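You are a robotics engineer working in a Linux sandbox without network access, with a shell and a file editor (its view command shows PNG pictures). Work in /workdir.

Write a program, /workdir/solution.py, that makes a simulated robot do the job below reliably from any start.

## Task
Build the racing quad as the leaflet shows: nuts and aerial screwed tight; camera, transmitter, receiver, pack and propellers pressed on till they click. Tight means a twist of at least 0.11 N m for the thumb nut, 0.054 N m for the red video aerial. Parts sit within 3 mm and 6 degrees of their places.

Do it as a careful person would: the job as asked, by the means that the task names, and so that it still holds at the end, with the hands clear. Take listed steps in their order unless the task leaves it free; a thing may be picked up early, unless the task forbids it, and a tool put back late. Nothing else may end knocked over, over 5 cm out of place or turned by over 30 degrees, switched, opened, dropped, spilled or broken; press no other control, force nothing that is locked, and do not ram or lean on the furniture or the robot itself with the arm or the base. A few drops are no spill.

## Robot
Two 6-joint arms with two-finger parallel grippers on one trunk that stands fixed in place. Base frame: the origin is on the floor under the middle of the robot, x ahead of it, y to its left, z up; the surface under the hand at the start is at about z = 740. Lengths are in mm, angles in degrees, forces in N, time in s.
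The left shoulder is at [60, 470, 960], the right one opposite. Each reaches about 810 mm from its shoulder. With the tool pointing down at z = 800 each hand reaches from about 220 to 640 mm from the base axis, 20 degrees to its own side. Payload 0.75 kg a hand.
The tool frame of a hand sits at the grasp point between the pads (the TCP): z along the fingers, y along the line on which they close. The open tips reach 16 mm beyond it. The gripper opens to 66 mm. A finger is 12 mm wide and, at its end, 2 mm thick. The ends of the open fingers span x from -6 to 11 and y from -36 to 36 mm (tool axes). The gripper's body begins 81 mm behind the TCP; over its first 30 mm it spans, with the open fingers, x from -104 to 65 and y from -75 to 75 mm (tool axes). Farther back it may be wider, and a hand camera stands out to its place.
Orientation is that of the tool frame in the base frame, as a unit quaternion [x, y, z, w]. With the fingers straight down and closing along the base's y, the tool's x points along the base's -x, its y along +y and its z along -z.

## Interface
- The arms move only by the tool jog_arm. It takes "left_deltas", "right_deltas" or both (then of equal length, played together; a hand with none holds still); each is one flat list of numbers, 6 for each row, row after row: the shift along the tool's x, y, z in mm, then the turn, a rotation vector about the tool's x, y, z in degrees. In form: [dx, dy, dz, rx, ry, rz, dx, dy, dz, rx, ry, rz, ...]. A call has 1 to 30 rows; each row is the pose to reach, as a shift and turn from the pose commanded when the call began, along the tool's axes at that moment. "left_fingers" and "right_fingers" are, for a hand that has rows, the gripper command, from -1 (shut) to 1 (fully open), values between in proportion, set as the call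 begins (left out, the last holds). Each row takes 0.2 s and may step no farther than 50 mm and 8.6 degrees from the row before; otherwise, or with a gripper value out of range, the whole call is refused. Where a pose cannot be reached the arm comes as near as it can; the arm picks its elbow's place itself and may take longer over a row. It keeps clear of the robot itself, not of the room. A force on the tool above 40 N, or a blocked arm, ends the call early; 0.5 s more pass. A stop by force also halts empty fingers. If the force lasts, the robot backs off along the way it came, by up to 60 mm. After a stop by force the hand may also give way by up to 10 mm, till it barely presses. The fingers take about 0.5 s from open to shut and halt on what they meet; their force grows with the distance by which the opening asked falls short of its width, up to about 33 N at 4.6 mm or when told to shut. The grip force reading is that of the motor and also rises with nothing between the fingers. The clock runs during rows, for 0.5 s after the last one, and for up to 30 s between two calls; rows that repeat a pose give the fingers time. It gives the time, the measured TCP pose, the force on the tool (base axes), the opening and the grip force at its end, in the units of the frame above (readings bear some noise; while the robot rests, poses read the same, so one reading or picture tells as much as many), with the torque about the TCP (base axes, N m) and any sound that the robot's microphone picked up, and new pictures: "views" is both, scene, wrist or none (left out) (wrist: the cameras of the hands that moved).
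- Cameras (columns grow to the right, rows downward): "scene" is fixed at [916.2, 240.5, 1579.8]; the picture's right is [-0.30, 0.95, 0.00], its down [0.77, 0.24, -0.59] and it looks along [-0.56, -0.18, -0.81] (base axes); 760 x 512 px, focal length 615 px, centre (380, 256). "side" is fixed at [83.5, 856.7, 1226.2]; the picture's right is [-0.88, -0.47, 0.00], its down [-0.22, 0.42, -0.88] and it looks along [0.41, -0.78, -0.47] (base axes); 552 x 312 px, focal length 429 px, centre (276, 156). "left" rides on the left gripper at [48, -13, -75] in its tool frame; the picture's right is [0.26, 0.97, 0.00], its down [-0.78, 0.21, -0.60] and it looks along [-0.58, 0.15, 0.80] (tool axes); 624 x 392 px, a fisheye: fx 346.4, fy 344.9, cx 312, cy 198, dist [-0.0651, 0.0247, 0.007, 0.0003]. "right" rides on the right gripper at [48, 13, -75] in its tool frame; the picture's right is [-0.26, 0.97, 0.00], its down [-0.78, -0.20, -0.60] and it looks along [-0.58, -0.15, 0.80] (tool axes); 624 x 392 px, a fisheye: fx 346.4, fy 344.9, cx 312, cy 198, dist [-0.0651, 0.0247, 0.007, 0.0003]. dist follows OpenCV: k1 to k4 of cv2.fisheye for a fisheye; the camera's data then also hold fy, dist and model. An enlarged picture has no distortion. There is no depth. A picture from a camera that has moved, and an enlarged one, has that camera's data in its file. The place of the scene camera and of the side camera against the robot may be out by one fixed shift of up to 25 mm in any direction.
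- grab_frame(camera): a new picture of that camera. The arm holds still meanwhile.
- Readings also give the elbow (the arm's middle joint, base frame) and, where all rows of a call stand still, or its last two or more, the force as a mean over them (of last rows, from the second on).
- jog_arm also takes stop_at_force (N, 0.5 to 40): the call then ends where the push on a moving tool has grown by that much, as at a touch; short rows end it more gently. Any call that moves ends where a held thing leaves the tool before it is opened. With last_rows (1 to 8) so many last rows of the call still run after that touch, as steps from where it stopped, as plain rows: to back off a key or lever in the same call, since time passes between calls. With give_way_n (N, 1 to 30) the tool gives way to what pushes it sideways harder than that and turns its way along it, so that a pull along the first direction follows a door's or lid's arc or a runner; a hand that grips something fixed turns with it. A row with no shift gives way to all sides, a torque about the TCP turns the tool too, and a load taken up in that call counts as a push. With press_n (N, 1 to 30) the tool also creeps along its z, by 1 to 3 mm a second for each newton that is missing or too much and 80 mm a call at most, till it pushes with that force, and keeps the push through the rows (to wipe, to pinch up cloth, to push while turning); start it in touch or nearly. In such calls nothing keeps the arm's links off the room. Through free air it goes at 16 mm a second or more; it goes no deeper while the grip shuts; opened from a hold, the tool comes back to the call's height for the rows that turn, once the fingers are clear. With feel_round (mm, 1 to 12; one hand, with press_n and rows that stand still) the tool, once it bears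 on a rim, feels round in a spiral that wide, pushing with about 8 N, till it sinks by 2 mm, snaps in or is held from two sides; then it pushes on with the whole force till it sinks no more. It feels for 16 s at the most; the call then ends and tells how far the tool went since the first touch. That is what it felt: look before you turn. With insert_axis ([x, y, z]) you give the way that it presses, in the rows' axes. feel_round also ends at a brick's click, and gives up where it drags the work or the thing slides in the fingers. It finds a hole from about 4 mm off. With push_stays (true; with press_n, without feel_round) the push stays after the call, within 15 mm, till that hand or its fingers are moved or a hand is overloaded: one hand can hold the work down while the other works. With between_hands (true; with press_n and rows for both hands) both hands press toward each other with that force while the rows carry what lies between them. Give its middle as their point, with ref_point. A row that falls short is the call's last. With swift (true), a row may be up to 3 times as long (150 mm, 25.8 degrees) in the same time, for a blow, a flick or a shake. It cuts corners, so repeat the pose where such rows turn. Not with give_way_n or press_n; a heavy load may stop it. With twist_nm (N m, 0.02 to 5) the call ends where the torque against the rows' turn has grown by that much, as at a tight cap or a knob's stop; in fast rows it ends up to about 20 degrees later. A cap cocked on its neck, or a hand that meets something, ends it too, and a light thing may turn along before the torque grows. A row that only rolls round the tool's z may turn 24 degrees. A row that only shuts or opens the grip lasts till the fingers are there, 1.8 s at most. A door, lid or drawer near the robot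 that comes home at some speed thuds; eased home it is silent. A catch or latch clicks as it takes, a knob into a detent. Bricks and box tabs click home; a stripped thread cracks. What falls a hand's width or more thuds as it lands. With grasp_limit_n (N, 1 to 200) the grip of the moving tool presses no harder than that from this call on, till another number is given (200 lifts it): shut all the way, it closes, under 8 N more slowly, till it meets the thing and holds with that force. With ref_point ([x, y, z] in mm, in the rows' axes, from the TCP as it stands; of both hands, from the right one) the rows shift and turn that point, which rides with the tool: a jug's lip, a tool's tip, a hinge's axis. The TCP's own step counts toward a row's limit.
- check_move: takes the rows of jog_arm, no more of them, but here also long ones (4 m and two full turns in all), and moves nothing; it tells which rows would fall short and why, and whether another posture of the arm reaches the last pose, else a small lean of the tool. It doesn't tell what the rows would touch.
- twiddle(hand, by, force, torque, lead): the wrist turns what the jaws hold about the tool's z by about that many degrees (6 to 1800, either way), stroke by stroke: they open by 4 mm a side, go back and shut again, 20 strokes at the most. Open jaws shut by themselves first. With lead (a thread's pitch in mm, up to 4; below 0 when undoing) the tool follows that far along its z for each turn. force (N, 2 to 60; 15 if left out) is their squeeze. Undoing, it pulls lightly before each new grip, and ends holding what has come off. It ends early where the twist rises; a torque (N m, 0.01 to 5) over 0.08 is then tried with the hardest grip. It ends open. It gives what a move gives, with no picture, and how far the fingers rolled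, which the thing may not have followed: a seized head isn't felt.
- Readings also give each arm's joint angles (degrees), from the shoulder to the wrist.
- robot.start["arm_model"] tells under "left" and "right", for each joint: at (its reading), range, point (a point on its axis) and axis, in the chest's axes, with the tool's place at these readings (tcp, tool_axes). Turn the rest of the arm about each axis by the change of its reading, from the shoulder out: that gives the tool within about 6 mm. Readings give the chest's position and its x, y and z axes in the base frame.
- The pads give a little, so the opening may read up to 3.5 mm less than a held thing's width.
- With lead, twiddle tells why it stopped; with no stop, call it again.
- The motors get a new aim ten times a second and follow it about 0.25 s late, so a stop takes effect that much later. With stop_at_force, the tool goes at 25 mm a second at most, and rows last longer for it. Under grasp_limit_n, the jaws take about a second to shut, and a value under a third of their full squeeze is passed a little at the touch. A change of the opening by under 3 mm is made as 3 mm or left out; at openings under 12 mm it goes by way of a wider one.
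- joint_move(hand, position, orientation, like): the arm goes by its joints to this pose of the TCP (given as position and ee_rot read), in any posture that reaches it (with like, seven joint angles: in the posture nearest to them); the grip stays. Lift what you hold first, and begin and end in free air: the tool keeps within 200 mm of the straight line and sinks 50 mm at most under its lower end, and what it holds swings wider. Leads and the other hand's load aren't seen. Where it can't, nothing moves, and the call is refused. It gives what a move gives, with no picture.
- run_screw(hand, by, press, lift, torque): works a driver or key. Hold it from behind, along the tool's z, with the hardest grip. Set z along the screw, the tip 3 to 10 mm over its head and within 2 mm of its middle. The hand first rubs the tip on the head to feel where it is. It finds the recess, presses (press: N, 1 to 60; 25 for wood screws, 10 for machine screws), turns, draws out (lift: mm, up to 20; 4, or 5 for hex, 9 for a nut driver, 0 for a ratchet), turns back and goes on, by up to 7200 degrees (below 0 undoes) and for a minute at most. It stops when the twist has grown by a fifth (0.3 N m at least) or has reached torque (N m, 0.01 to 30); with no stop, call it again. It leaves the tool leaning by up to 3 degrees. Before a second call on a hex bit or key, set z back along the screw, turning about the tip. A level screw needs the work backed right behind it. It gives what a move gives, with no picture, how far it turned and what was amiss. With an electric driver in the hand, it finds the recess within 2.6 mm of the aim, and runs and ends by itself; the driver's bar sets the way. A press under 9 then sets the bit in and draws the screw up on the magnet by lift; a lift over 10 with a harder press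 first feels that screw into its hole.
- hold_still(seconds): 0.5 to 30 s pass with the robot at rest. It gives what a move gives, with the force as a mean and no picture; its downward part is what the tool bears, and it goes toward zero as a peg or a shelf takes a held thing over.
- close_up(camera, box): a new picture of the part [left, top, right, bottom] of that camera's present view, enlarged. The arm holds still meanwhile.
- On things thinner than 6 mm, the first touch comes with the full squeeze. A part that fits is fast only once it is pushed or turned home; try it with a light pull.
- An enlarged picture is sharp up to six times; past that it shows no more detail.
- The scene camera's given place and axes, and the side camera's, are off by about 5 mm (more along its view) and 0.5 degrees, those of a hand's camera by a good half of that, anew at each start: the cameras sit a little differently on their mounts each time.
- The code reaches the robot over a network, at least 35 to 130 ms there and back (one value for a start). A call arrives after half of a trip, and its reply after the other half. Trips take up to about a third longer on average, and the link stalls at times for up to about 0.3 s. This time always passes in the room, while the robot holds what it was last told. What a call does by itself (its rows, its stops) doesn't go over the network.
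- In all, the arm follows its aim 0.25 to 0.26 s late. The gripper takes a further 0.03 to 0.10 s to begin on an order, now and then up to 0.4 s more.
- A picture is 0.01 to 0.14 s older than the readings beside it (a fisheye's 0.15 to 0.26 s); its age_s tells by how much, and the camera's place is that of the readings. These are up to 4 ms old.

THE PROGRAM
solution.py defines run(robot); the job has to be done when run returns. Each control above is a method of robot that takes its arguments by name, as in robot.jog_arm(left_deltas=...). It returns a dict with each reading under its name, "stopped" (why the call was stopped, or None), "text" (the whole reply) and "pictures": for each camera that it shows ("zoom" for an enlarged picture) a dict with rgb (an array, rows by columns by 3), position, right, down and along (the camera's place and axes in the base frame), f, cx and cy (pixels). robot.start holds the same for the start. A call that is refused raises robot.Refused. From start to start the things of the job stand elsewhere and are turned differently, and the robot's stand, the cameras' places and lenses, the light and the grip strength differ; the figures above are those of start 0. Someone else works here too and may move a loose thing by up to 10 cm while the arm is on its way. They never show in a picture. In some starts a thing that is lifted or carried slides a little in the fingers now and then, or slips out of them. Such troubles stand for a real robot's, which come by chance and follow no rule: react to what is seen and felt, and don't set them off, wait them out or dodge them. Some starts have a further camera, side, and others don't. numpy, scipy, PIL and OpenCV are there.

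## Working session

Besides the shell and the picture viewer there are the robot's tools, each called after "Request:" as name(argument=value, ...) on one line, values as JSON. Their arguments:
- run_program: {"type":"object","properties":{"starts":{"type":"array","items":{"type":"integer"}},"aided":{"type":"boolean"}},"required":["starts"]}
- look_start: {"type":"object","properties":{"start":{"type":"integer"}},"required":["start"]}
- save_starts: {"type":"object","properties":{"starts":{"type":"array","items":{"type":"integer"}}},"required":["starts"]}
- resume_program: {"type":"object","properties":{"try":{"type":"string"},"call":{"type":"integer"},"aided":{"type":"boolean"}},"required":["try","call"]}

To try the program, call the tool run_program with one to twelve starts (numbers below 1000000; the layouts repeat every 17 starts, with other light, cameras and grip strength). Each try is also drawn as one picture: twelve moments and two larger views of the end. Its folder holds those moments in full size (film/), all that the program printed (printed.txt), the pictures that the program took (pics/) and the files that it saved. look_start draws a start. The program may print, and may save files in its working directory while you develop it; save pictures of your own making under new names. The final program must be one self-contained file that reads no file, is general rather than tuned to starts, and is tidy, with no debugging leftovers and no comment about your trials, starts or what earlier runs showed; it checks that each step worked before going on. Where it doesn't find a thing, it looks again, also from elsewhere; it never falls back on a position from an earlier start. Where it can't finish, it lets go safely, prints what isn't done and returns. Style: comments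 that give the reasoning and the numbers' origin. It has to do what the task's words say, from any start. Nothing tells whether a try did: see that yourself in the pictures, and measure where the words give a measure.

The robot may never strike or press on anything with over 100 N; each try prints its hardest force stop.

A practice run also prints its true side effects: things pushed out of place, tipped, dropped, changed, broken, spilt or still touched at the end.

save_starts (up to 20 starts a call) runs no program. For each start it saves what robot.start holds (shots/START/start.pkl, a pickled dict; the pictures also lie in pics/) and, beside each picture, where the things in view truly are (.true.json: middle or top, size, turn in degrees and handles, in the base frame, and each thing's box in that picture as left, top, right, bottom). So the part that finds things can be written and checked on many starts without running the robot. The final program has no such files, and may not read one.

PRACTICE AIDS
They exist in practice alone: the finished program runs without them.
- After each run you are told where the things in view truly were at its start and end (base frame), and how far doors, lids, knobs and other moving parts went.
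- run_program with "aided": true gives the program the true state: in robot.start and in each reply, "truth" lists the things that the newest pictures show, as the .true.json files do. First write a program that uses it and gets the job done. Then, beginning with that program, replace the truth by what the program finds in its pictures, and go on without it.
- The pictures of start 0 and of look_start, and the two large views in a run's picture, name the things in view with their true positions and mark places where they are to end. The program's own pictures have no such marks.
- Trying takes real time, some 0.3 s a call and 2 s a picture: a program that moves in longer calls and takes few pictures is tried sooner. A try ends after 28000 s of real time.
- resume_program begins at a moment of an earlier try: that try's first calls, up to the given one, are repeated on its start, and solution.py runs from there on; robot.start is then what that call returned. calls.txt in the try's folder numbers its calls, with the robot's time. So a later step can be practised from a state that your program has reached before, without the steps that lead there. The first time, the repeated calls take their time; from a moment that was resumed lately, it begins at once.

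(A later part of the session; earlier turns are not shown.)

```bash
cd /workdir; ls; wc -l src/*; diff -r src dev/src_030 | head -150
```

```text
build.py
dev
exp
mont.py
pics
runs
shots
solution.py
src
start0
truth.py
   126 src/a_geom.py
   195 src/b_shape.py
   139 src/c_models.py
   280 src/d_vision.py
   115 src/e_grid.py
   146 src/f_kinematics.py
   283 src/g_arm.py
   326 src/h_find.py
    73 src/i_kit.py
   201 src/j_bench.py
   165 src/k_plan.py
   304 src/l_look.py
   297 src/m_handle.py
   211 src/mm_fix.py
   233 src/n_build.py
  3094 total
diff -r src/m_handle.py dev/src_030/m_handle.py
30c30,33
<         return self.place @ pose(spin(2, np.arange(turns) * 360 / turns))
---
>         ways = pose(spin(2, np.arange(turns) * 360 / turns))
>         if self.kind is NUT:
>             ways = np.concatenate([ways, ways @ NUT.likes[1]])
>         return self.place @ ways
70,75c73
<             rounds = [about(PAD, rot(Y, turn)) for turn in range(0, 360, 10)]
<             for moves in (swings, slides, rounds, swings[4:9]):
<                 if moves is rounds:
<                     if found.quality > 0.45:
<                         continue
<                     start = arm.in_hand
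---
>             for moves in (swings, slides, swings[4:9]):
203d200
<         drift = np.zeros(3)
205c202
<             offset = rot(Z, 137 * attempt) @ X * 0.33 * np.sqrt(max(attempt - 1, 0)) - drift
---
>             offset = rot(Z, 137 * attempt) @ X * 0.33 * np.sqrt(max(attempt - 1, 0))
218,220c215
<             # A nut that is pushed hard onto the rim of its stud gets nearly as low as one that has gone on.
<             limit = enough - 0.8 * (seat.kind is NUT and arm.force[2] > 5)
<             if misses[:, 2].max() < limit and norm(misses[0, :2]) < seat.play or arm.clicks != clicks:
---
>             if misses[:, 2].max() < enough and norm(misses[0, :2]) < seat.play or arm.clicks != clicks:
222,224d216
<             # The hand tends to stray the same way each time it sinks, so a part with one hole is aimed against that.
<             if len(misses) == 1:
<                 drift[:2] = np.clip(0.4 * drift[:2] + 0.5 * (seat.host.T[:3, :3] @ misses[0] - offset)[:2], -1.2, 1.2)
diff -r src/n_build.py dev/src_030/n_build.py
48,50c48
<             spots = free_spots(self.bench, thing, self.arms, False)
<             if apply(home, thing.shape.vertices)[:, 2].min() < self.bench.floor(thing.kind, home) + 3:
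<                 spots = np.r_[spots, home[None]]
---
>             spots = np.r_[free_spots(self.bench, thing, self.arms, False), home[None]]
```

```bash
cd /workdir; cat src/k_plan.py
```

```text
# ============================================================================
# Planning.  A part often cannot go to its seat in one grip: it lies on its
# side, or only the other arm reaches the seat.  So the cheapest chain of grips
# is sought, with the part set down on bare mat in between.
# ============================================================================
Plan = collections.namedtuple("Plan", "cost arm grip start goal direct")
RELAY = 3.0                             # the cost of one more setting down


def awkwardness(arm, tools):
    """A cost for each pose of the tool; infinite where the arm cannot be there, and 40 mm higher."""
    q = arm.calibration.joints(tools, 0)
    room = np.minimum(leeway(q), leeway(arm.calibration.joints(shift(0, 0, 40) @ tools, 0)) + 2)
    lean = np.degrees(np.arccos(np.clip(-tools[..., 2, 2], -1, 1)))
    dip = np.degrees(np.arccos(np.clip(-(tools[..., :3, :3] @ arm.mount[:3, 2])[..., 2], -1, 1)))
    # A nearly straight elbow or wrist moves coarsely, and a camera that looks along the bench sees little.
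    cost = (lean / 40) ** 2 + (dip / 70) ** 4 + (np.maximum(36 - q[..., 2] + CRANK, 0) / 12) ** 2 \
        + (np.maximum(35 - q[..., 4], 0) / 15) ** 2 + (np.maximum(15 - room, 0) / 12) ** 2
    return np.where(room > 4, cost, np.inf)


def grip_costs(arms, kind, poses, relief, slack=3.0, slope=0.45):
    """The cost of each grip (last index) for each arm (middle index) on a part in each of these poses.

    The open fingers need 'slack' mm each, and the line on which they close may rise by 'slope'.
    """
    grips = kind.grips
    costs = np.full((len(poses), len(arms), len(grips.tools)), np.inf)
    down = np.einsum("ki,gij->kgj", poses[:, 2, :3], grips.tools[:, :3, :3])
    usable = (down[..., 2] < -0.6) & (np.abs(down[..., 1]) < slope) & np.isfinite(grips.costs)
    k, g = np.nonzero(usable)
    tools = poses[k] @ grips.tools[g]
    each = np.stack([awkwardness(arm, tools) for arm in arms], 1) + (grips.costs[g] + 5 * down[k, g, 1] ** 2)[:, None]
    reached = np.nonzero(np.isfinite(each).any(1))[0]
    for part in np.array_split(reached, len(reached) // 300 + 1):
        each[part] += relief.crowding(tools[part], grips.widths[g[part]], slack)[:, None]
    costs[k, :, g] = each
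    return costs


def free_spots(bench, thing, arms, aside, uneven=False, without=()):
    """Poses on bare mat in which to set a part down: for each turn, the best for both arms and for either.

    A part that is to stay 'aside' keeps off the quad's site, and if it can, out of the strip that the quad fills.
    If 'uneven' ground will do, it may also lie on the rests that other parts have left.
    """
    kind, poses = thing.kind, []
    heights = bench.heights(bench.known(thing, *without))
    # The top plate is large, but lies flat even if it juts out over the mat's edge.
    free = bench.bare & (heights <= MAT) | (heights <= TABLE) & (kind is TOP)
    if uneven:
        free |= (Relief(bench.ground).maps[16] > MAT) & (heights == bench.heights([])) & (np.abs(heights - MAT - 6) < 7)
    free &= ~(bench.site & aside)
    room = cv2.distanceTransform(cv2.morphologyEx(free.astype(np.uint8), cv2.MORPH_OPEN, np.ones((5, 5), np.uint8)),
                                 cv2.DIST_L2, 3)
    places = np.stack(np.meshgrid(*(m + np.arange(24 - h, h - 20, 12) for m, h in zip(bench.middle, MAT_HALF)), [MAT]), -1)
    places = places.reshape(-1, 3)
    far = np.array([np.linalg.norm(places - arm.shoulder, axis=1) for arm in arms])
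    wishes = np.array([np.maximum(far.max(0), 540)] + [np.abs(d - 480) + 0.3 * far.max(0) for d in far])
    wishes += 6 * aside * np.maximum(145 + kind.shape.radius / 2 - np.abs(places[:, 1] - bench.middle[1]), 0)
    # Set down upright, or lying as it does, or on a flat side.
    rests = [rest for rest in kind.rests if rest[2, 2] > 0.99
             or kind is not AERIAL and np.abs(rest[2, :3]).max() > 0.98 and rest[2, 2] > -0.5]
    lying = kind.grounded(kind.settled(thing.T, 0)[:3, :3])
    rests += [lying] * all(angle(rest[2, :3], lying[2, :3]) > 8 for rest in rests)
    points = np.r_[kind.shape.edge_points[:60], kind.shape.face_points[:40]]
    for rest in rests:
        for turn in range(0, 360, 20) if kind.turns or rest[2, 2] < 0.99 else (0,):
            T = pose(rot(Z, turn)) @ rest
            least = room.take(Relief.cells(places[:, None] + apply(T, points))).min(1)
            # The strip that both arms reach may be so small that room to spare has to count for little.
            for k, roomy, count in ((0, 3, 3), (0, 0.3, 2 * (not aside)), (1, 3, 1), (2, 3, 1)):
                worth = np.where(least > 9, roomy * np.minimum(least, 35) - wishes[k], -np.inf)
                for _ in range(count):
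                    best = worth.argmax()
                    if np.isfinite(worth[best]):
                        poses.append(shift(places[best] + 12 * uneven * Z) @ T)
                        worth[np.linalg.norm(places - places[best], axis=1) < 90] = -np.inf
    return np.reshape(poses, (-1, 4, 4))


def first_grips(arms, thing, relief):
    """The poses that a lying part may have once the fingers have shut on it, and the grips' costs for each.

    Fingers that close askew turn a loose part into line with them: about the vertical
    if it has the room, and a tall part also about a level axis.
    """
    kind, T = thing.kind, thing.T
    turns = [(Z, a) for a in ((0,) if kind in (NUT, AERIAL, PURPLE, GREEN) else (0, -14, 14, -28, 28))]
    tips = [(X, 0)] + [(axis, a) for axis in T[:3, :3].T if abs(axis[2]) < 0.5 for a in (-20, 20)] * (kind is PACK)
    centre, points = apply(T, kind.balance), kind.shape.edge_points[:300]
    least = min(relief.over(apply(T, points), 2), 0) - 1
    turns = [turn for turn in turns if relief.over(apply(about(centre, rot(*turn)) @ T, points), 2) > least]
    starts = np.array([about(centre, rot(*turn) @ rot(*tip)) @ T for turn in turns for tip in tips])
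    extras = np.array([(turn[1] ** 2 + tip[1] ** 2) / 100 for turn in turns for tip in tips])
    return starts, grip_costs(arms, kind, starts, relief) + extras[:, None, None]


def plan(bench, arms, thing, seat=None, without=()):
    """The first leg of the cheapest way to a seat, or with none to a place aside.

    If there is no other way, the fingertips may just touch down as they take the part, or it may go on uneven ground.
    """
    heights = bench.heights(bench.known(thing, *without))
    relief = Relief(heights)
    for uneven in (False,) if seat else (False, True):
        goals = seat.goals() if seat else free_spots(bench, thing, arms, True, uneven)
        for around in (relief, Relief(heights - 2)):
            leg = first_leg(bench, arms, thing, goals, not seat, relief, around, without)
            if leg:
                return leg
    return None


def first_leg(bench, arms, thing, goals, aside, relief, around, without):
    kind, grips = thing.kind, thing.kind.grips
    starts, firsts = first_grips(arms, thing, around)
    first = firsts.min(0)
    for tool in thing.failed:
        first += 2.5 * (np.abs(grips.tools[:, :3, :3] - tool[:3, :3]).max((1, 2)) < 0.25)
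    last = grip_costs(arms, kind, goals, relief, 3.0 if aside else 0.5)
    if not np.isfinite(first).any() or not np.isfinite(last).any():
        return None
    # The grip at the seat counts most, since that is where precision is needed.
    last *= 1 if aside else 1.5
    ahead = last.min(0)
    if (first + ahead).min() < first.min() + ahead.min() + RELAY:
        spots = np.zeros((0, 4, 4))
    else:
        spots = free_spots(bench, thing, arms, False, False, without)
    take = grip_costs(arms, kind, spots, relief)
    # Let go up to 20 degrees short of lying flat, a part drops the rest of the way.
    shorts = [(grips.rolled(k), 0.5 * k * k) for k in ((-2, -1, 0, 1, 2) if kind is not AERIAL else (0,))]
    leave = np.min([take[..., index] + cost for index, cost in shorts], 0)
    via = np.full((len(spots) + 1, *ahead.shape), np.inf)
    for _ in range(3):
        via[:-1] = leave + RELAY + (take + np.minimum(ahead, via.min(0))).min((1, 2))[:, None, None]
    total = first + np.minimum(ahead, via.min(0))
    if not np.isfinite(total).any():
        return None
    a, g = np.unravel_index(total.argmin(), total.shape)
    start = starts[firsts[:, a, g].argmin()]
    if ahead[a, g] <= via[:, a, g].min():
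        return Plan(total[a, g], arms[a], g, start, goals[last[:, a, g].argmin()], True)
    k = via[:, a, g].argmin()
    index = min(shorts, key=lambda short: take[k, a, short[0][g]] + short[1])[0]
    return Plan(total[a, g], arms[a], g, start, spots[k] @ grips.tools[index[g]] @ inv(grips.tools[g]), False)


def tumble(bench, arms, thing):
    """A leg for a part that no chain of grips sets upright: let go as nearly upright as can be, it falls the rest."""
    kind, relief = thing.kind, bench.relief(thing)
    first = grip_costs(arms, kind, thing.T[None], relief)[0]
    spots = free_spots(bench, thing, arms, False)
    spots = spots[spots[:, 2, 2] > 0.99][::4]
    for tilt in range(20, int(angle(thing.T[2, :3], Z)) - 30, 10) if len(spots) else ():
        tilted = [kind.grounded(rot(axis, tilt)) for axis in (X, Y, -X, -Y)]
        poses = (spots[:, None] @ inv(kind.rests[0]) @ tilted).reshape(-1, 4, 4)
        total = first + grip_costs(arms, kind, shift(0, 0, 2) @ poses, relief, 3.0, 0.8)
        if np.isfinite(total).any():
            k, a, g = np.unravel_index(total.argmin(), total.shape)
            return Plan(total[k, a, g], arms[a], g, thing.T, poses[k], False)
    return None
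```

```bash
cd /workdir; cat src/m_handle.py
```

```text
# ============================================================================
# Taking parts up, setting them down and putting them on their seats.
# ============================================================================
class Seat:
    """Where a part goes on its host, and how it is fixed there: 'lay', 'click' or 'screw'.

    The host is the part on another seat.  The part first meets its pins or guides 'entry' mm above its
    place, and merely laid on them it 'rests' so high.  'keys' are the points of its foot that have to meet them,
    and farther off than its 'play' it has missed them.
    """

    def __init__(self, kind, under, at, way, entry, rests=0.0, keys=((0, 0, 0),), play=3.0):
        self.name, self.kind, self.under, self.at = kind.name, kind, under, at
        self.way, self.entry, self.rests, self.keys = way, entry, rests, np.array(keys, float)
        self.play, self.part, self.done = play, None, False
        self.left = None                # on a thread, the degrees still to turn

    @property
    def host(self):
        return self.under.part

    @property
    def place(self):
        """Where the part will be, even if its host is not there yet."""
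        return (self.host.T if self.host else self.under.place) @ self.at

    def goals(self):
        """Every pose in which the part is right; one that is free to turn comes in steps of 20 degrees."""
        turns = 18 if self.kind in (PURPLE, GREEN, NUT, AERIAL) else self.kind.turns
        return self.place @ pose(spin(2, np.arange(turns) * 360 / turns))

    def nearest(self, T):
        return min(self.goals(), key=lambda goal: turn_of(inv(goal) @ T))

    def misses(self, T, goal):
        """How far each key is from its place, in the host's axes; a round part's turn does not count."""
        return (apply(T, self.keys) - apply(goal, self.keys)) @ self.host.T[:3, :3]

    def holds(self, T):
        """Whether a part in this pose is on its pins or in its guides, with a margin to the task's 3 mm and 6 degrees."""
        goal = self.nearest(T)
        misses = self.misses(T, goal)
        misses[:, 2] -= np.clip(misses[:, 2], 0, self.rests)
        # Nothing but its thread can keep a nut or the aerial upright so near its place.
        misses[:, :2] /= 2 if self.way == "screw" else 1
        return np.abs(misses).max() < 1.8 and angle(T[:3, 2], goal[:3, 2]) < (4 if self.way == "lay" else 8)


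class Hands(Lookout):
    """The skills of the hands."""

    def weigh(self, arm, picture, doubt=1.0):
        """Measure how the held part sits in the hand.  False if the picture does not show it there."""
        thing, tool = arm.held, picture.camera @ inv(arm.mount)
        others = nearby(thing.shape, tool @ arm.in_hand, self.bench.others(thing))

        def fitted(in_hand, scale):
            T = tool @ in_hand
            # The pads fix it across the fingers; along them it may slide, and it may turn between them.
            covariance = np.linalg.inv(belief(np.array([1, 2, 1]) * scale, np.array([0.8, 0.3, 0.8]) * scale, tool[:3, :3]))
            prior = np.linalg.inv(widened(covariance, apply(T, thing.shape.centre) - apply(tool, PAD)))
            return fit(thing.shape, T, [picture], prior, min(2.5 * scale, 6), others, 900)

        found = fitted(arm.in_hand, doubt)
        if found.quality < max(0.5, arm.weighed - 0.2):
            # It may have swung round between the pads, or slid along them; but that has to explain much more.
            swings = [about(PAD, rot(Y, turn)) for turn in range(-48, 49, 8)]
            slides = [shift(x, 0, z) for x in (-6, 0, 6) for z in (-5, 0, 5)]
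            start, least, length = arm.in_hand, found.quality + 0.12, 0.6 * found.length
            rounds = [about(PAD, rot(Y, turn)) for turn in range(0, 360, 10)]
            for moves in (swings, slides, rounds, swings[4:9]):
                if moves is rounds:
                    if found.quality > 0.45:
                        continue
                    start = arm.in_hand
                best = max((fitted(move @ start, 2.5) for move in moves), key=lambda one: one.quality * (one.length > length))
                start = inv(tool) @ best.T
                if best.quality > least and best.length > length:
                    found, least = best, best.quality
                if found.quality > 0.65:
                    break
        arm.weighed = found.quality
        if found.quality > 0.3:
            arm.in_hand = inv(tool) @ found.T
        note(what='weigh', q=found.quality, n=picture.n, T=found.T, kind=thing.kind.name, in_hand=arm.in_hand)
        return found.quality > 0.3

    def snap_held(self, arm, seat=None, doubt=1.0, free=True):
        """A picture of the held part, and of its seat if it is near."""
        T, shape = arm.tool @ arm.in_hand, arm.held.shape
        middle = apply(T, shape.centre if seat is None else (shape.centre + seat.keys[0]) / 2)
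        picture = self.snap(arm, middle, max(shape.radius + 15, 60), seat and seat.host, free)
        return arm.holding and self.weigh(arm, picture, doubt)

    def release(self, arm):
        """Open, no wider than there is room, and go straight up; a finger that is under the part is drawn out."""
        thing, tool = arm.held, arm.tool
        thing.T = tool @ arm.in_hand
        arm.let_go(self.bench.relief(thing).opening(tool, max(arm.held_width, arm.width), 1.5))
        arm.held = None
        arm.rise(40, Z if abs(tool[2, 1]) < 0.3 else -tool[:3, 2])

    def pick(self, thing, plan):
        """Take a part up.  False if it has moved, or the fingers did not get it."""
        arm, grips = plan.arm, thing.kind.grips
        width, grip = grips.widths[plan.grip], grips.tools[plan.grip]
        tool = plan.start @ grip
        # More room is needed round a part that lies askew, and by fingers that slope but come straight down.
        depth = apply(thing.T, thing.shape.vertices)[:, 2].max() - apply(tool, PAD)[2] + 4
        more = 0.6 * turn_of(inv(thing.T) @ plan.start) + 2 * depth * abs(tool[2, 1])
        opening = self.bench.relief(thing).opening(tool, width + more, 3)
        if not self.travel(arm, arm.above(tool, PAD), opening):
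            return False
        seen = self.snap(arm, thing.centre, max(thing.shape.radius + 15, 60), thing).host
        note(what='hover', q=seen.quality, off=gap(seen.T, thing.T))
        if seen.quality < 0.3:
            return False
        if not arm.settle(tool, PAD, 1.0, 3):
            thing.failed.append(grip)
            arm.rise(40)
            return False
        high = apply(arm.tool, PAD)[2] - apply(tool, PAD)[2]
        if high > 1.2:
            arm.creep(-high * Z)
        arm.held, arm.held_width, arm.weighed = thing, width, 0.0
        arm.in_hand = inv(arm.tool) @ plan.start
        arm.in_hand[1, 3] = inv(grip)[1, 3]
        arm.fingers(0)
        note(what='grip', width=arm.width, expected=width, high=apply(arm.tool, PAD)[2] - apply(tool, PAD)[2])
        caught = False
        if 0.2 < arm.width - width < 8:
            # Too wide: a finger may have caught one of the mat's pins, and would drag the mat along.  A light pull tells,
            # by 10 N or so instead of 2.  A part that merely lies askew comes into line once it is off the ground.
            fingers, wide = apply(arm.tool, PAD + np.outer((-1, 1), Y) * (arm.width / 2 - 1)), arm.width
            arm.rise(7)
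            caught = arm.force[2] < -6.5 and arm.width > wide - 1 or bool(arm.reply["stopped"])
            note(what='pull', force=arm.force, width=arm.width, caught=caught)
            if caught:
                self.bench.note_pins(fingers)
            if caught or not arm.holding:
                arm.rise(-7)
        if caught or not arm.holding:
            thing.failed.append(grip)
            arm.let_go(opening)
            arm.held = None
            arm.rise(40)
            return False
        self.bench.vacate(thing)
        arm.rise(35)
        self.snap_held(arm, doubt=2)
        return True

    def set_down(self, arm, tool):
        """Stand the held part on the mat, with the tool turned and placed about like this."""
        thing = arm.held
        floor = self.bench.floor(thing.kind, tool @ arm.in_hand)
        for last in (False, True):
            T = shift(0, 0, floor + 0.2 - apply(tool @ arm.in_hand, thing.shape.vertices)[:, 2].min()) @ tool
            T = shift(0, 0, max(0.3 - self.bench.relief(thing).finger_room(T[None], np.array([arm.width]))[0][0], 0)) @ T
            if last:
                arm.settle(T, PAD, 1.2, 1)
            elif not self.travel(arm, arm.above(T, PAD)) or not self.snap_held(arm):
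                return False
        self.release(arm)
        thing.T = thing.kind.settled(thing.T, floor)
        return True

    def aim(self, arm, seat, hover, careful):
        """Bring the held part just over its pins; if careful, checking by pictures till it is right to half a mm."""
        for k in range(4):
            if not arm.settle(hover @ inv(arm.in_hand), apply(arm.in_hand, seat.keys[0]), *((0.5, 6) if careful else (0.8, 2))):
                return False
            if not careful:
                break
            if not self.snap_held(arm, seat, 0.6):
                return False
            misses = seat.misses(arm.tool @ arm.in_hand, hover)
            note(what='aim', misses=misses, tries=k)
            if np.linalg.norm(misses[:, :2], axis=1).max() < 0.6 + 0.15 * k:
                break
        return True

    def height(self, arm, seat, goal):
        """How far the held part's highest key is above its place."""
        return seat.misses(arm.tool @ arm.in_hand, goal)[:, 2].max()

    def fitting(self, arm, seat, goal):
        """This goal if the hand can bring the part there as it now sits between the fingers, else the handiest other."""
        relief, goals = self.bench.relief(arm.held), np.r_[goal[None], seat.goals()]
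        tools, widths = goals @ inv(arm.in_hand), np.full(len(goals), arm.held_width)
        if leeway(arm.joints(tools[0])) > 1 and relief.finger_room(tools[:1], widths[:1] + 1)[0][0] > -1:
            return goal
        costs = awkwardness(arm, tools) + relief.crowding(tools, widths, 0.5)
        return goals[costs.argmin()] if np.isfinite(costs).any() else None

    def engage(self, arm, seat, goal):
        """Get the held part onto its pins.  After a miss it tries again, a little to one side."""
        up, key = seat.host.T[:3, 2], apply(arm.in_hand, seat.keys[0])
        low = max(seat.entry - 6, seat.rests)
        enough, hover = 0.55 * seat.entry + 0.45 * low, shift((seat.entry + 3) * up) @ goal
        if not (self.travel(arm, arm.above(hover @ inv(arm.in_hand), key)) and self.snap_held(arm, seat)):
            return False
        drift = np.zeros(3)
        for attempt in range(12):
            offset = rot(Z, 137 * attempt) @ X * 0.33 * np.sqrt(max(attempt - 1, 0)) - drift
            if not self.aim(arm, seat, shift(offset) @ hover, attempt % 4 == 0):
                return False
            clicks = arm.clicks
            for _ in range(2):
                arm.creep(-up * (self.height(arm, seat, goal) - low + 1.5 * (low == seat.rests)))
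                # On top of the pins it would push with 8 N or so; with less, the joints may merely have stuck.
                if self.height(arm, seat, goal) < enough - 0.5 or arm.force[2] > 5:
                    break
            if not self.snap_held(arm, seat, 1.5, False):
                return False
            misses = seat.misses(arm.tool @ arm.in_hand, goal)
            note(what='engage', misses=misses, force=arm.force)
            # A nut that is pushed hard onto the rim of its stud gets nearly as low as one that has gone on.
            limit = enough - 0.8 * (seat.kind is NUT and arm.force[2] > 5)
            if misses[:, 2].max() < limit and norm(misses[0, :2]) < seat.play or arm.clicks != clicks:
                return True
            # The hand tends to stray the same way each time it sinks, so a part with one hole is aimed against that.
            if len(misses) == 1:
                drift[:2] = np.clip(0.4 * drift[:2] + 0.5 * (seat.host.T[:3, :3] @ misses[0] - offset)[:2], -1.2, 1.2)
            arm.rise(12)
        return False

    def press(self, arm, point, most=32, kept=0):
        """Push straight down at a point of the tool, harder and harder, till something clicks; then ease off.

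        Push fits need up to 30 N.  The joints' friction takes a few more, and so does a part that sinks.
        """
        rest, last, clicks = arm.aim.copy(), 0.0, arm.clicks
        for force in (8, 15, 21, 27, 32, 37, 42):
            arm.send([rest + arm.flex(-f * Z, point) for f in (*np.linspace(last, force, 5)[1:], force, force)])
            last = force
            note(what='press', force=force, read=arm.force, heard=arm.reply.get('heard'), at=apply(arm.tool, point))
            if arm.clicks > clicks or arm.reply["stopped"] or arm.force[2] > most:
                break
        if not arm.reply["stopped"]:
            arm.send([rest + arm.flex(-f * Z, point) for f in np.linspace(last, kept, 4)[1:]])

    def mount(self, arm, seat, goal):
        """Put the held part on its seat and let go.  False if it is still in the hand, or was lost."""
        clicks = arm.clicks
        for _ in range(2):
            goal = self.fitting(arm, seat, goal)
            if goal is None or not self.engage(arm, seat, goal):
                return False
            if seat.way == "click" and arm.clicks <= clicks:
                self.press(arm, PAD)
            if seat.way != "click" or arm.clicks > clicks or not arm.holding:
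                break
            # It may have caught on a guide; then it is lifted off and put on anew.
            if self.snap_held(arm, seat, 1.5, False) and self.height(arm, seat, goal) < 2.5:
                break
        for push in (0.5, 2, 4) if seat.way == "lay" else ():
            arm.creep(-seat.host.T[:3, 2] * (self.height(arm, seat, goal) + push), 2.5)
            self.snap_held(arm, seat, 1.5, False)
            note(what='down', misses=seat.misses(arm.tool @ arm.in_hand, goal), force=arm.force)
            if self.height(arm, seat, goal) < 1.2:
                break
        self.release(arm)
        return True

    def sight(self, seat):
        """Measure a seat's host afresh: the base plate has play in its jig, and each part on its pins."""
        host = seat.host
        pictures = self.look(apply(host.T, seat.at[:3, 3]), 75, 2, 170)
        others = nearby(host.shape, host.T, self.bench.others(host))
        found = fit(host.shape, host.T, pictures, belief((0.7, 0.7, 2), 1), 3, others, 900)
        if found.quality < 0.5:
            wider = fit(host.shape, host.T, pictures, belief((2, 2, 5), 4), 9, others, 900)
            found = wider if wider.quality > found.quality + 0.08 else found
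        note(what='sight', q=found.quality, off=gap(found.T, host.T))
        if found.quality > 0.4:
            self.bench.correct(host, found.T)
        return found.quality > 0.4

    def check(self, thing, seat):
        """Look at a part that was put on its seat.  True if it sits there."""
        host, radius = seat.host, max(thing.shape.radius + 20, 70)
        goal = seat.nearest(thing.T)
        pictures = self.look(thing.centre, radius, 2, max(165, 2.2 * radius), host=host)
        others = nearby(thing.shape, goal, self.bench.others(thing))
        starts = (goal, thing.T) + (shift(0, 0, seat.rests) @ goal,) * (seat.way == "screw")
        found = max((fit(thing.shape, T, pictures, belief(3, 2), 3, others, 900) for T in starts),
                    key=lambda one: one.quality)
        note(what='check', q=found.quality, misses=seat.misses(found.T, goal), turn=turn_of(inv(goal) @ found.T), tilt=angle(found.T[:3, 2], goal[:3, 2]))
        on_host = inv(host.T) @ found.T
        seen = [picture.host.T for picture in pictures if picture.host.edges > 0.45]
        if seen:
            self.bench.correct(host, between(seen[0], seen[-1], 0.5))
        thing.T = host.T @ on_host
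        return found.quality > 0.35 and seat.holds(thing.T)
```

```bash
cd /workdir; cat src/mm_fix.py src/n_build.py
```

```text
# ============================================================================
# Screwing, and pushing home with the fingertips.
# ============================================================================
# Where the pads take hold (height and width), their opening, the degrees from the thread's start to its seat, the degrees from
# flat to flat, the twist that counts as a load, and the squeeze while it runs and at the end.
# The nut is tightened till the hardest grip rides over its corners, and the aerial till 15 N slip on its head,
# which takes twice the twist asked for.
Thread = collections.namedtuple("Thread", "height width opening degrees facet load running tightening")
THREADS = {NUT: Thread(8.6, 13.8, 23, 2150, 45, 0.2, 15, 200), AERIAL: Thread(63, 18, 34, 1440, 5, 0.07, 13, 15)}
LEAD = 0.7 / 360                        # mm a degree, on both threads
TIPS = np.array([(x, y, 16.0) for x in FINGER_CUTS[0][1:3] for y in (-1, 1)])
# The hand's height wanders by 3 mm, enough to lift the light quad out of its jig; so it bears down while it turns.
BEARING = 7.0
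# Points on each part's top to push on.  The transmitter's lie beside the aerial, the best one first.
CROWNS = {CAMERA: [(-4, 0, 24)], RECEIVER: [(0, 0, 13)], PACK: [(0, 0, 26)], PURPLE: [(0, 0, 8.9)], GREEN: [(0, 0, 8.9)],
          TRANSMITTER: [(x, side * y, 13.9) for x, y in ((2.5, 9), (5, 9.2), (7.5, 9.2)) for side in (-1, 1)]}


class Fixer(Hands):
    """Makes parts fast that stand on their seats."""

    due = 0                             # how many clips should hold by now

    def stroke(self, thing, centre, longest):
        """The arm, the first pose and the degrees of the best clockwise stroke round an upright axis.

        The far threads are out of reach with the fingers straight down.  There the hand leans,
        and the whole arm carries it round the axis.
        """
        thread, leans, turns = THREADS[thing.kind], np.arange(-45, 46, 5), np.arange(0, -360, -5)
        R = spin(2, turns) @ spin(1, leans)[:, None] @ DOWN
        # For long strokes an upright hand has the part on its last joint's very axis, so that no other joint moves.
        # That is near the pads' edge, and a tight part would roll out there.
        on_axis = ((leans == 0) & (longest > 180))[:, None, None, None]
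        relief, choices = self.bench.relief(thing), []
        for arm in self.arms:
            tools = np.where(on_axis, pose(R, centre - R @ (PAD * Z)) @ arm.calibration.flange,
                             pose(R, centre - R @ PAD)).reshape(-1, 4, 4)
            cost = awkwardness(arm, tools)
            free = cost < 9
            free[free] = np.isfinite(relief.crowding(tools[free], np.full(free.sum(), thread.width), 2))
            grid = free.reshape(R.shape[:2])
            degrees = 5 * np.cumprod([np.roll(grid, -k, 1) for k in range(longest // 5 + 1)], 0).sum(0) - 5
            # Shutting pads turn a nut on to its next flat, so a stroke may end a little short of one.
            gain = (degrees + 0.25 * thread.facet) // thread.facet * thread.facet
            worth = (gain * (1 + on_axis[..., 0, 0]) - 1.5 * np.abs(leans)[:, None]).ravel() \
                - 2 * np.where(free, cost, np.inf)
            best = worth.argmax()
            choices.append((worth[best] - 15 * (arm in self.parked), arm, tools[best],
                            min(degrees.ravel()[best], gain.ravel()[best])))
        return max(choices, key=lambda choice: choice[0])[1:]

    def screw(self, thing, seat, careful):
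        """Turn a part on its thread, stroke by stroke, counting the degrees that are left.

        It runs freely till 90 degrees or so are left.  Then it goes on carefully, in steps of 15 degrees, and
        lets go as soon as the pads slip, for they would drag the quad.  True once three grips have slipped at once.
        """
        thread = THREADS[thing.kind]
        centre = apply(seat.host.T, seat.at[:3, 3]) + thread.height * Z
        arm, tool, stroke = self.stroke(thing, centre, 90 if careful else 315)
        pad, opening = apply(inv(tool), centre), thread.opening
        # Where the last joint alone does the turning, it can go faster without pulling at the quad.
        rolls = bool(stroke > 180 and angle(tool[:3, 2], -Z) < 4)
        note(what='stroke', side=arm.side, lean=angle(tool[:3, 2], -Z), degrees=stroke)

        def poses(first, last, apart=6):
            """The tool every so many degrees at most, sinking with the thread."""
            turns = np.linspace(first, last, int(abs(last - first) / (apart + 0.01)) + 2)
            heights = LEAD * np.maximum(seat.left - np.maximum(turns - first, 0), 0)
            R = spin(2, -turns)
            return pose(R, centre + heights[:, None] * Z - R @ centre) @ tool

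        if stroke < 30 or not self.travel(arm, arm.above(poses(0, 0)[0], pad), opening):
            return False
        self.snap(arm, centre, 60, seat.host)
        turned, slips, arm.held_width, end = 0, 0, thread.width, -400 if careful else 105
        while arm.settle(poses(turned, turned)[0], pad, 1.5, 3):
            arm.fingers(0, grasp_limit_n=thread.tightening if careful else thread.running)
            miss = apply(arm.tool, pad) - apply(poses(turned, turned)[0], pad)
            first, narrowest, slipped = turned, arm.width, False
            while turned < stroke and arm.holding and not slipped and not arm.reply["stopped"]:
                step = min(15 if careful else (seat.left - 60) // thread.facet * thread.facet, stroke - turned)
                path = shift(0, 0, min(miss[2], 0)) @ poses(turned, turned + step, 15 if rolls else 6)
                arm.swing(arm.joints(path, tool), pad, BEARING, swift=rolls)
                turned, narrowest = turned + step, min(narrowest, arm.width)
                seat.left -= step if careful else round(step / thread.facet) * thread.facet
                # Riding over a nut's corner forces the fingers apart, by up to 1 mm.
                slipped = arm.width > narrowest + 0.35 or arm.twist > -tool[2, 2] * thread.load
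                note(what='turn', left=seat.left, step=step, twist=arm.twist / -tool[2, 2], width=arm.width, force=arm.force, miss=miss,
                     off=apply(arm.tool, pad) - centre - LEAD * max(seat.left, 0) * Z, slipped=slipped, slips=slips)
                if not careful:
                    break
            slips = (slips * (turned - first <= 45) + 1) * (careful and slipped and seat.left < 0)
            gripped = arm.holding and not arm.reply["stopped"]
            arm.let_go(opening)
            if not gripped or slips >= 3 or seat.left <= end:
                break
            # After a slip the next grip begins where the flats lie against the pads.
            again = (turned - 15) % thread.facet if careful and slipped and stroke > 70 else 0
            back = arm.joints(shift(0, 0, 20) @ poses(turned, again), tool)
            arm.follow([*back[:-1], arm.above(poses(again, again)[0], pad)], rest=0, swift=True)
            turned = again
        arm.let_go(opening, grasp_limit_n=200)
        arm.rise(35)
        thing.T = shift(0, 0, LEAD * max(seat.left, 0)) @ seat.nearest(thing.T)
        return slips >= 3 if careful else seat.left <= end

    def fasten(self, thing, seat):
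        """Screw a part down tight.  False if it is not on its thread."""
        for _ in range(4):
            seat.done = (seat.left <= 105 or self.screw(thing, seat, False)) and self.screw(thing, seat, True)
            if seat.done:
                break
            self.sight(seat)
            if not self.check(thing, seat):
                return False
            if seat.left <= -400:
                # The count has run out.  A part that has not sunk has missed its thread; else the count was off.
                height = seat.misses(thing.T, seat.nearest(thing.T))[0, 2]
                if height > seat.rests - 0.5:
                    seat.left = None
                    return False
                seat.left = max(height - 1.3, 0) / LEAD
        return True

    def bed(self, aerial):
        """Press the aerial down by its head, and let go while still bearing on it."""
        thread = THREADS[AERIAL]
        centre = apply(aerial.T, thread.height * Z)
        arm, tool, stroke = self.stroke(aerial, centre, 0)
        if stroke >= 0 and self.travel(arm, arm.above(tool, PAD), thread.opening):
            self.snap(arm, centre, 60, aerial.seat.host)
            if arm.settle(tool, PAD, 0.6, 4):
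                arm.fingers(0)
                self.press(arm, PAD, 23, BEARING)
                arm.let_go(thread.opening)
            arm.rise(40)

    def riders(self, thing):
        return [other for other in self.bench.things if other.seat and other.seat.host is thing]

    def pushes(self, thing, crown):
        """Poses of the shut fingers whose lowest tip is on this point of a part: the tips, and each arm's costs."""
        turn, lean, roll = (a.ravel() for a in np.meshgrid(
            np.arange(0, 360, 15), (0, 12, 22, 32, 42, 50), np.arange(0, 360, 30)))
        R = spin(2, turn) @ spin(1, lean) @ spin(2, roll) @ DOWN
        shares = np.exp(-(R[:, 2] @ TIPS.T) / 0.5)
        touch = shares @ TIPS / shares.sum(1, keepdims=True)
        tools = pose(R, apply(thing.T, crown) - (R @ touch[..., None])[..., 0])
        costs = np.array([awkwardness(arm, tools) + 0.5 * (arm in self.parked) for arm in self.arms])
        near = costs.min(0) < costs.min() + 5
        tools, touch, costs = tools[near], touch[near], costs[:, near]
        # The fingers pass under the aerial's head, which a relief cannot tell.
        riders = self.riders(thing)
        costs += self.bench.relief(*riders).crowding(shift(0, 0, 2.5) @ tools, np.zeros(len(tools)), 0)
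        for rider, k in itertools.product(riders, np.nonzero(np.isfinite(costs).any(0))[0]):
            points = apply(inv(shift(0, 0, 3.5) @ tools[k]) @ rider.T, rider.shape.edge_points)
            room = min(finger.depth(points).min() for finger in FINGERS.values())
            costs[:, k] += 1.5 * max(3 - room, 0) if room > 1 else np.inf
        return tools, touch, costs

    def push(self, thing, attempt):
        """Press on a part's top with the shut fingers; each attempt holds the hand a little otherwise."""
        choices, rng = [], np.random.default_rng(attempt)
        for crown in CROWNS[thing.kind]:
            tools, touch, costs = self.pushes(thing, crown)
            costs += 0.3 * norm(crown[:2]) + 0.5 * attempt * rng.random(len(tools))
            if np.isfinite(costs).any():
                a, k = np.unravel_index(costs.argmin(), costs.shape)
                choices.append((costs[a, k], self.arms[a], tools[k], touch[k]))
        if not choices:
            return
        arm, tool, touch = min(choices, key=lambda choice: choice[0])[1:]
        point, hover, aside = apply(tool, touch), shift(0, 0, 3.5) @ tool, -30 * tool[:2, 2]
        if not self.travel(arm, arm.above(hover, touch, aside), 22):
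            return
        self.snap(arm, point, 70, thing)
        arm.fingers(0)
        if arm.settle(hover, touch, 0.8, 4, aside):
            arm.creep((point - apply(arm.tool, touch) - Z) * Z)
            self.press(arm, touch, 23 if self.riders(thing) else 32)
        arm.rise(45, -tool[:3, 2])

    @property
    def clicks(self):
        return sum(arm.clicks for arm in self.arms)

    @property
    def pops(self):
        return sum(arm.pops for arm in self.arms)

    def latch(self, seat, popped):
        """Push parts home till as many clips hold as are due: this seat's part, then after a pop those around it.

        The aerial is a long lever on the transmitter, whose clip mostly lets go while the aerial is screwed on.
        Only a push on the aerial is central enough to bed it again, and only one on its own top makes it click.
        """
        clipped = [thing for thing in self.bench.things if thing.seat and thing.seat.way == "click"]
        clipped.sort(key=lambda thing: norm(thing.centre - seat.part.centre))
        first, levered = clipped[:1], [thing for thing in clipped if self.riders(thing)]
        order = 5 * first if seat.kind is AERIAL else first + 2 * popped * levered + 2 * first
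        for attempt, thing in enumerate(order + popped * clipped[1:]):
            for aerial in self.riders(thing) * (self.clicks < self.due):
                self.bed(aerial)
            if self.clicks < self.due:
                self.push(thing, attempt)
                note(what='push', clicks=self.clicks, due=self.due)
        return self.clicks >= self.due


# ============================================================================
# The leaflet's steps.
# ============================================================================
def corners(x, y):
    return [(0, 0, 0)] + [(sx * x, sy * y, 0) for sx, sy in SIGNS]


class Builder(Fixer):
    """Takes the steps in their order, and gets each part to its seat by whatever legs it needs."""

    def __init__(self, robot):
        super().__init__(robot)
        self.to_do = []
        # A refused call, or a sum that fails for want of edges or of reach, need not end the build.
        self.mishaps = (robot.Refused, ValueError, IndexError, cv2.error)

    def seats(self):
        """The seats in the leaflet's order; a host is mounted before the parts that go on it.

        The rear propellers come first, since the front ones cover the place where parts change hands.
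        """
        base = Seat(BASE, None, EYE, "lay", 0)
        base.part = self.bench.base
        arms = [Seat(MOTOR_ARM, base, pose(rot(Z, heading((sx, sy))), (sx * STACK, sy * STACK, 0)), "lay", 27,
                     keys=[(0, 0, 0), (18.5, 0, 0)]) for sx, sy in SIGNS]
        top = Seat(TOP, base, shift(0, 0, POST_TOP), "lay", 12, keys=corners(POST_X, POST_Y))
        video = Seat(TRANSMITTER, base, shift(TAIL_SEAT, 0, 0), "click", 7, 1, corners(11, 12))
        return [
            *arms,
            Seat(CONTROLLER, base, shift(0, 0, 5), "lay", 22, keys=corners(STACK, STACK)),
            Seat(FLIGHT, base, shift(0, 0, 14), "lay", 13, keys=corners(STACK, STACK)),
            video,
            Seat(CAMERA, base, shift(NOSE_SEAT, 0, 0), "click", 6, 1, corners(9.5, 9.5)),
            top,
            *(Seat(NUT, top, shift(sx * POST_X, sy * POST_Y, 3), "screw", 9, 4.5) for sx, sy in SIGNS),
            Seat(RECEIVER, top, shift(-50, 0, 3), "click", 5, 1.5, corners(4, 4)),
            Seat(PACK, top, shift(4, 0, 3), "click", 9, 6.8, corners(24, 17), 1.0),
            Seat(AERIAL, video, shift(SOCKET, 0, 20), "screw", 7, 2.8),
            *(Seat(PURPLE if sx == sy else GREEN, arm, shift(MOTOR, 0, 22.1), "click", 8.1, 2)
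              for (sx, sy), arm in zip(SIGNS[::-1], arms[::-1]))]

    def drop_off(self, arm):
        """Get rid of a part that cannot go where it was meant to, or note that it has slipped out."""
        thing = arm.held
        if arm.holding:
            arm.rise(20)
            home, thing.T = thing.T, arm.tool @ arm.in_hand
            spots = free_spots(self.bench, thing, self.arms, False)
            if apply(home, thing.shape.vertices)[:, 2].min() < self.bench.floor(thing.kind, home) + 3:
                spots = np.r_[spots, home[None]]
            if not thing.kind.turns:
                spots = (spots[:, None] @ pose(spin(2, np.arange(0, 360, 20)))).reshape(-1, 4, 4)
            tools = spots @ inv(arm.in_hand)
            costs = awkwardness(arm, tools) + np.linalg.norm(tools[:, :3, 3] - arm.tool[:3, 3], axis=1) / 200 \
                + self.bench.relief(thing).crowding(shift(0, 0, 3) @ tools, np.full(len(tools), arm.held_width), 1)
            if np.isfinite(costs).any() and self.set_down(arm, tools[costs.argmin()]):
                return
        thing.T = arm.tool @ arm.in_hand
        self.bench.lose(thing)
        arm.held = None
        arm.fingers(OPEN)
        arm.rise(30)

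    def locate(self, thing):
        """Make sure where a loose part is, searching for it if need be."""
        for _ in range(3):
            if thing.T is None and not self.search(thing):
                return False
            if self.inspect(thing):
                return True
        return False

    def make_room(self, thing, seat, depth):
        """With no way for a part, move one of the fewest loose parts without which there would be one."""
        places = [thing.centre] + ([apply(seat.host.T, seat.at[:3, 3])] if seat else [])
        blockers = sorted((other for other in self.bench.loose() if other is not thing),
                          key=lambda other: min(norm(other.centre - place) for place in places) - other.shape.radius)
        leg = plan(self.bench, self.arms, thing, seat, blockers)
        if leg:
            for other in blockers[::-1]:
                fewer = [one for one in blockers if one is not other]
                way = plan(self.bench, self.arms, thing, seat, fewer)
                if way:
                    leg, blockers = way, fewer
            self.bench.site |= self.bench.footprint([*blockers, Thing(thing.kind, leg.goal)]).maps[16] > 0
        else:
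            blockers = blockers[:1 - depth]
        return depth < 2 and any(self.bring(other, depth=depth + 1) for other in blockers)

    def carry(self, thing, seat, leg):
        """One leg of a part's way.  True if it has arrived, False if it is part of the way, None after a mishap."""
        note(what='leg', kind=thing.kind.name, seat=bool(seat), side=leg.arm.side, cost=leg.cost, direct=leg.direct)
        if not self.pick(thing, leg):
            return None
        arm, grip = leg.arm, thing.kind.grips.tools[leg.grip]
        if seat and leg.direct:
            seat.left = None
        if self.mount(arm, seat, leg.goal) if seat and leg.direct else self.set_down(arm, leg.goal @ grip):
            return leg.direct
        if arm.holding:
            thing.failed.append(grip)
        self.drop_off(arm)
        return None

    def confirm(self, thing, seat, clicked):
        """Make sure that a part is on its seat, screwing it down if it is of that kind."""
        if seat.way == "screw":
            seat.left = THREADS[thing.kind].degrees if seat.left is None else seat.left
            return self.fasten(thing, seat)
        seat.done = clicked or self.check(thing, seat)
        return seat.done

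    def bring(self, thing, seat=None, anew=False, depth=0):
        """Take a part to a seat, or with no seat to a place aside; if 'anew', even one that is on its seat."""
        troubles, unseen, stuck = 0, 0, 0
        for k in range(24):
            if troubles > 9 or unseen > 2 or stuck > 2:
                break
            try:
                if seat:
                    self.uncover(thing, unseen)
                    if troubles or seat.host.kind is not BASE and not k:
                        self.sight(seat)
                if not self.locate(thing):
                    unseen += 1
                    continue
                # A part that slipped out over its seat may have fallen into place.
                clicks, arrived = self.clicks, seat and not anew and seat.holds(thing.T)
                if not arrived:
                    leg = plan(self.bench, self.arms, thing, seat) or tumble(self.bench, self.arms, thing)
                    if not leg:
                        note(what='noplan', kind=thing.kind.name)
                        stuck += 1 if self.make_room(thing, seat, depth) else 2
                        continue
                    arrived, anew = self.carry(thing, seat, leg), False
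                if arrived and (not seat or self.confirm(thing, seat, seat.way == "click" and self.clicks > clicks)):
                    if seat:
                        thing.seat, seat.part = seat, thing
                    return True
                anew = bool(arrived) and seat.way == "screw" and seat.left is None
                troubles += arrived is not False
            except self.mishaps as error:
                print("A move with the", thing.kind.name, "failed:", repr(error))
                note(what='error', trace=__import__('traceback').format_exc())
                troubles += 3
                self.free_hands()
        return False

    def free_hands(self):
        for arm in self.arms:
            if arm.held:
                self.drop_off(arm)

    def clear_site(self):
        """Move the loose parts that lie where a motor arm is to go, or that the growing quad would shut in."""
        bench = self.bench
        quad = [bench.base] + [Thing(seat.kind, seat.place) for seat in self.to_do]
        bench.site = bench.footprint(quad[1:5]).maps[16] > 0
        for thing in bench.loose():
            turn = max(k for k, part in enumerate(quad) if part.kind is thing.kind)
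            if thing.T is not None:
                now, then = (first_grips(self.arms, thing, Relief(bench.heights(quad[:k])))[1].min() for k in (1, turn))
                if then > now + RELAY or bench.site.take(Relief.cells(apply(thing.T, thing.shape.edge_points))).any():
                    self.bring(thing)

    def uncover(self, thing, sought):
        """Move what lies on a part.  One that is nowhere to be seen may be under the top plate."""
        bench = self.bench
        for other in sorted(bench.loose(), key=lambda other: -other.shape.radius):
            if other is thing or other.kind not in (TOP, PACK, MOTOR_ARM, CONTROLLER, FLIGHT):
                continue
            if thing.T is None:
                covers = other.kind is TOP and (sought or thing.fresh and other.T[2, 2] < 0.9995)
            else:
                over = Relief(bench.heights([other])).maps[2]
                points = apply(thing.T, thing.shape.face_points)
                covers = (over.take(Relief.cells(points)) > points[:, 2].max()).mean() > 0.12
            if covers:
                place = other.T
                if self.bring(other) and thing.T is None:
                    thing.last = place
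                return

    def choose(self, seat):
        """Of the loose parts of the seat's kind, the one that is easiest to bring."""
        parts = [thing for thing in self.bench.things if thing.kind is seat.kind and not thing.seat]
        seen = [thing for thing in parts if thing.T is not None]
        if len(seen) < 2:
            return (seen or parts)[0]
        legs = [plan(self.bench, self.arms, thing, seat) for thing in seen]
        return seen[int(np.argmin([leg.cost if leg else np.inf for leg in legs]))]

    def fill(self, seat):
        """Do one seat.  False if its part is not on it, so that nothing more can be built on."""
        thing, pops = self.choose(seat), self.pops
        self.due = self.clicks + (seat.way == "click")
        for attempt in range(3):
            thing.seat = None
            if not self.bring(thing, seat, attempt > 0):
                return False
            if self.latch(seat, self.pops > pops):
                return True
            # A part that stays high under the fingertips' push is taken off and put on anew.
            if seat.way != "click" or self.check(thing, seat) and seat.misses(thing.T, seat.nearest(thing.T))[0, 2] < 0.8:
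                break
        seat.done = False
        return True

    def build(self):
        if self.begin():
            self.to_do = self.seats()
            self.clear_site()
            if all(self.fill(seat) for seat in self.to_do):
                # A clip may let go even as the hands withdraw.
                self.leave()
                self.to_do[-1].done &= self.latch(self.to_do[-1], True)

    def leave(self):
        """Set down what is held, and take the hands away."""
        self.free_hands()
        for arm in self.arms:
            self.park(arm)


def run(robot):
    builder = Builder(robot)
    for step in (builder.build, builder.leave):
        try:
            step()
        except builder.mishaps as error:
            print("Broken off:", repr(error))
    undone = [seat.name for seat in builder.to_do if not seat.done] if builder.to_do else ["everything"]
    print("Not done: " + ", ".join(undone) if undone else "The quad is built.")
```

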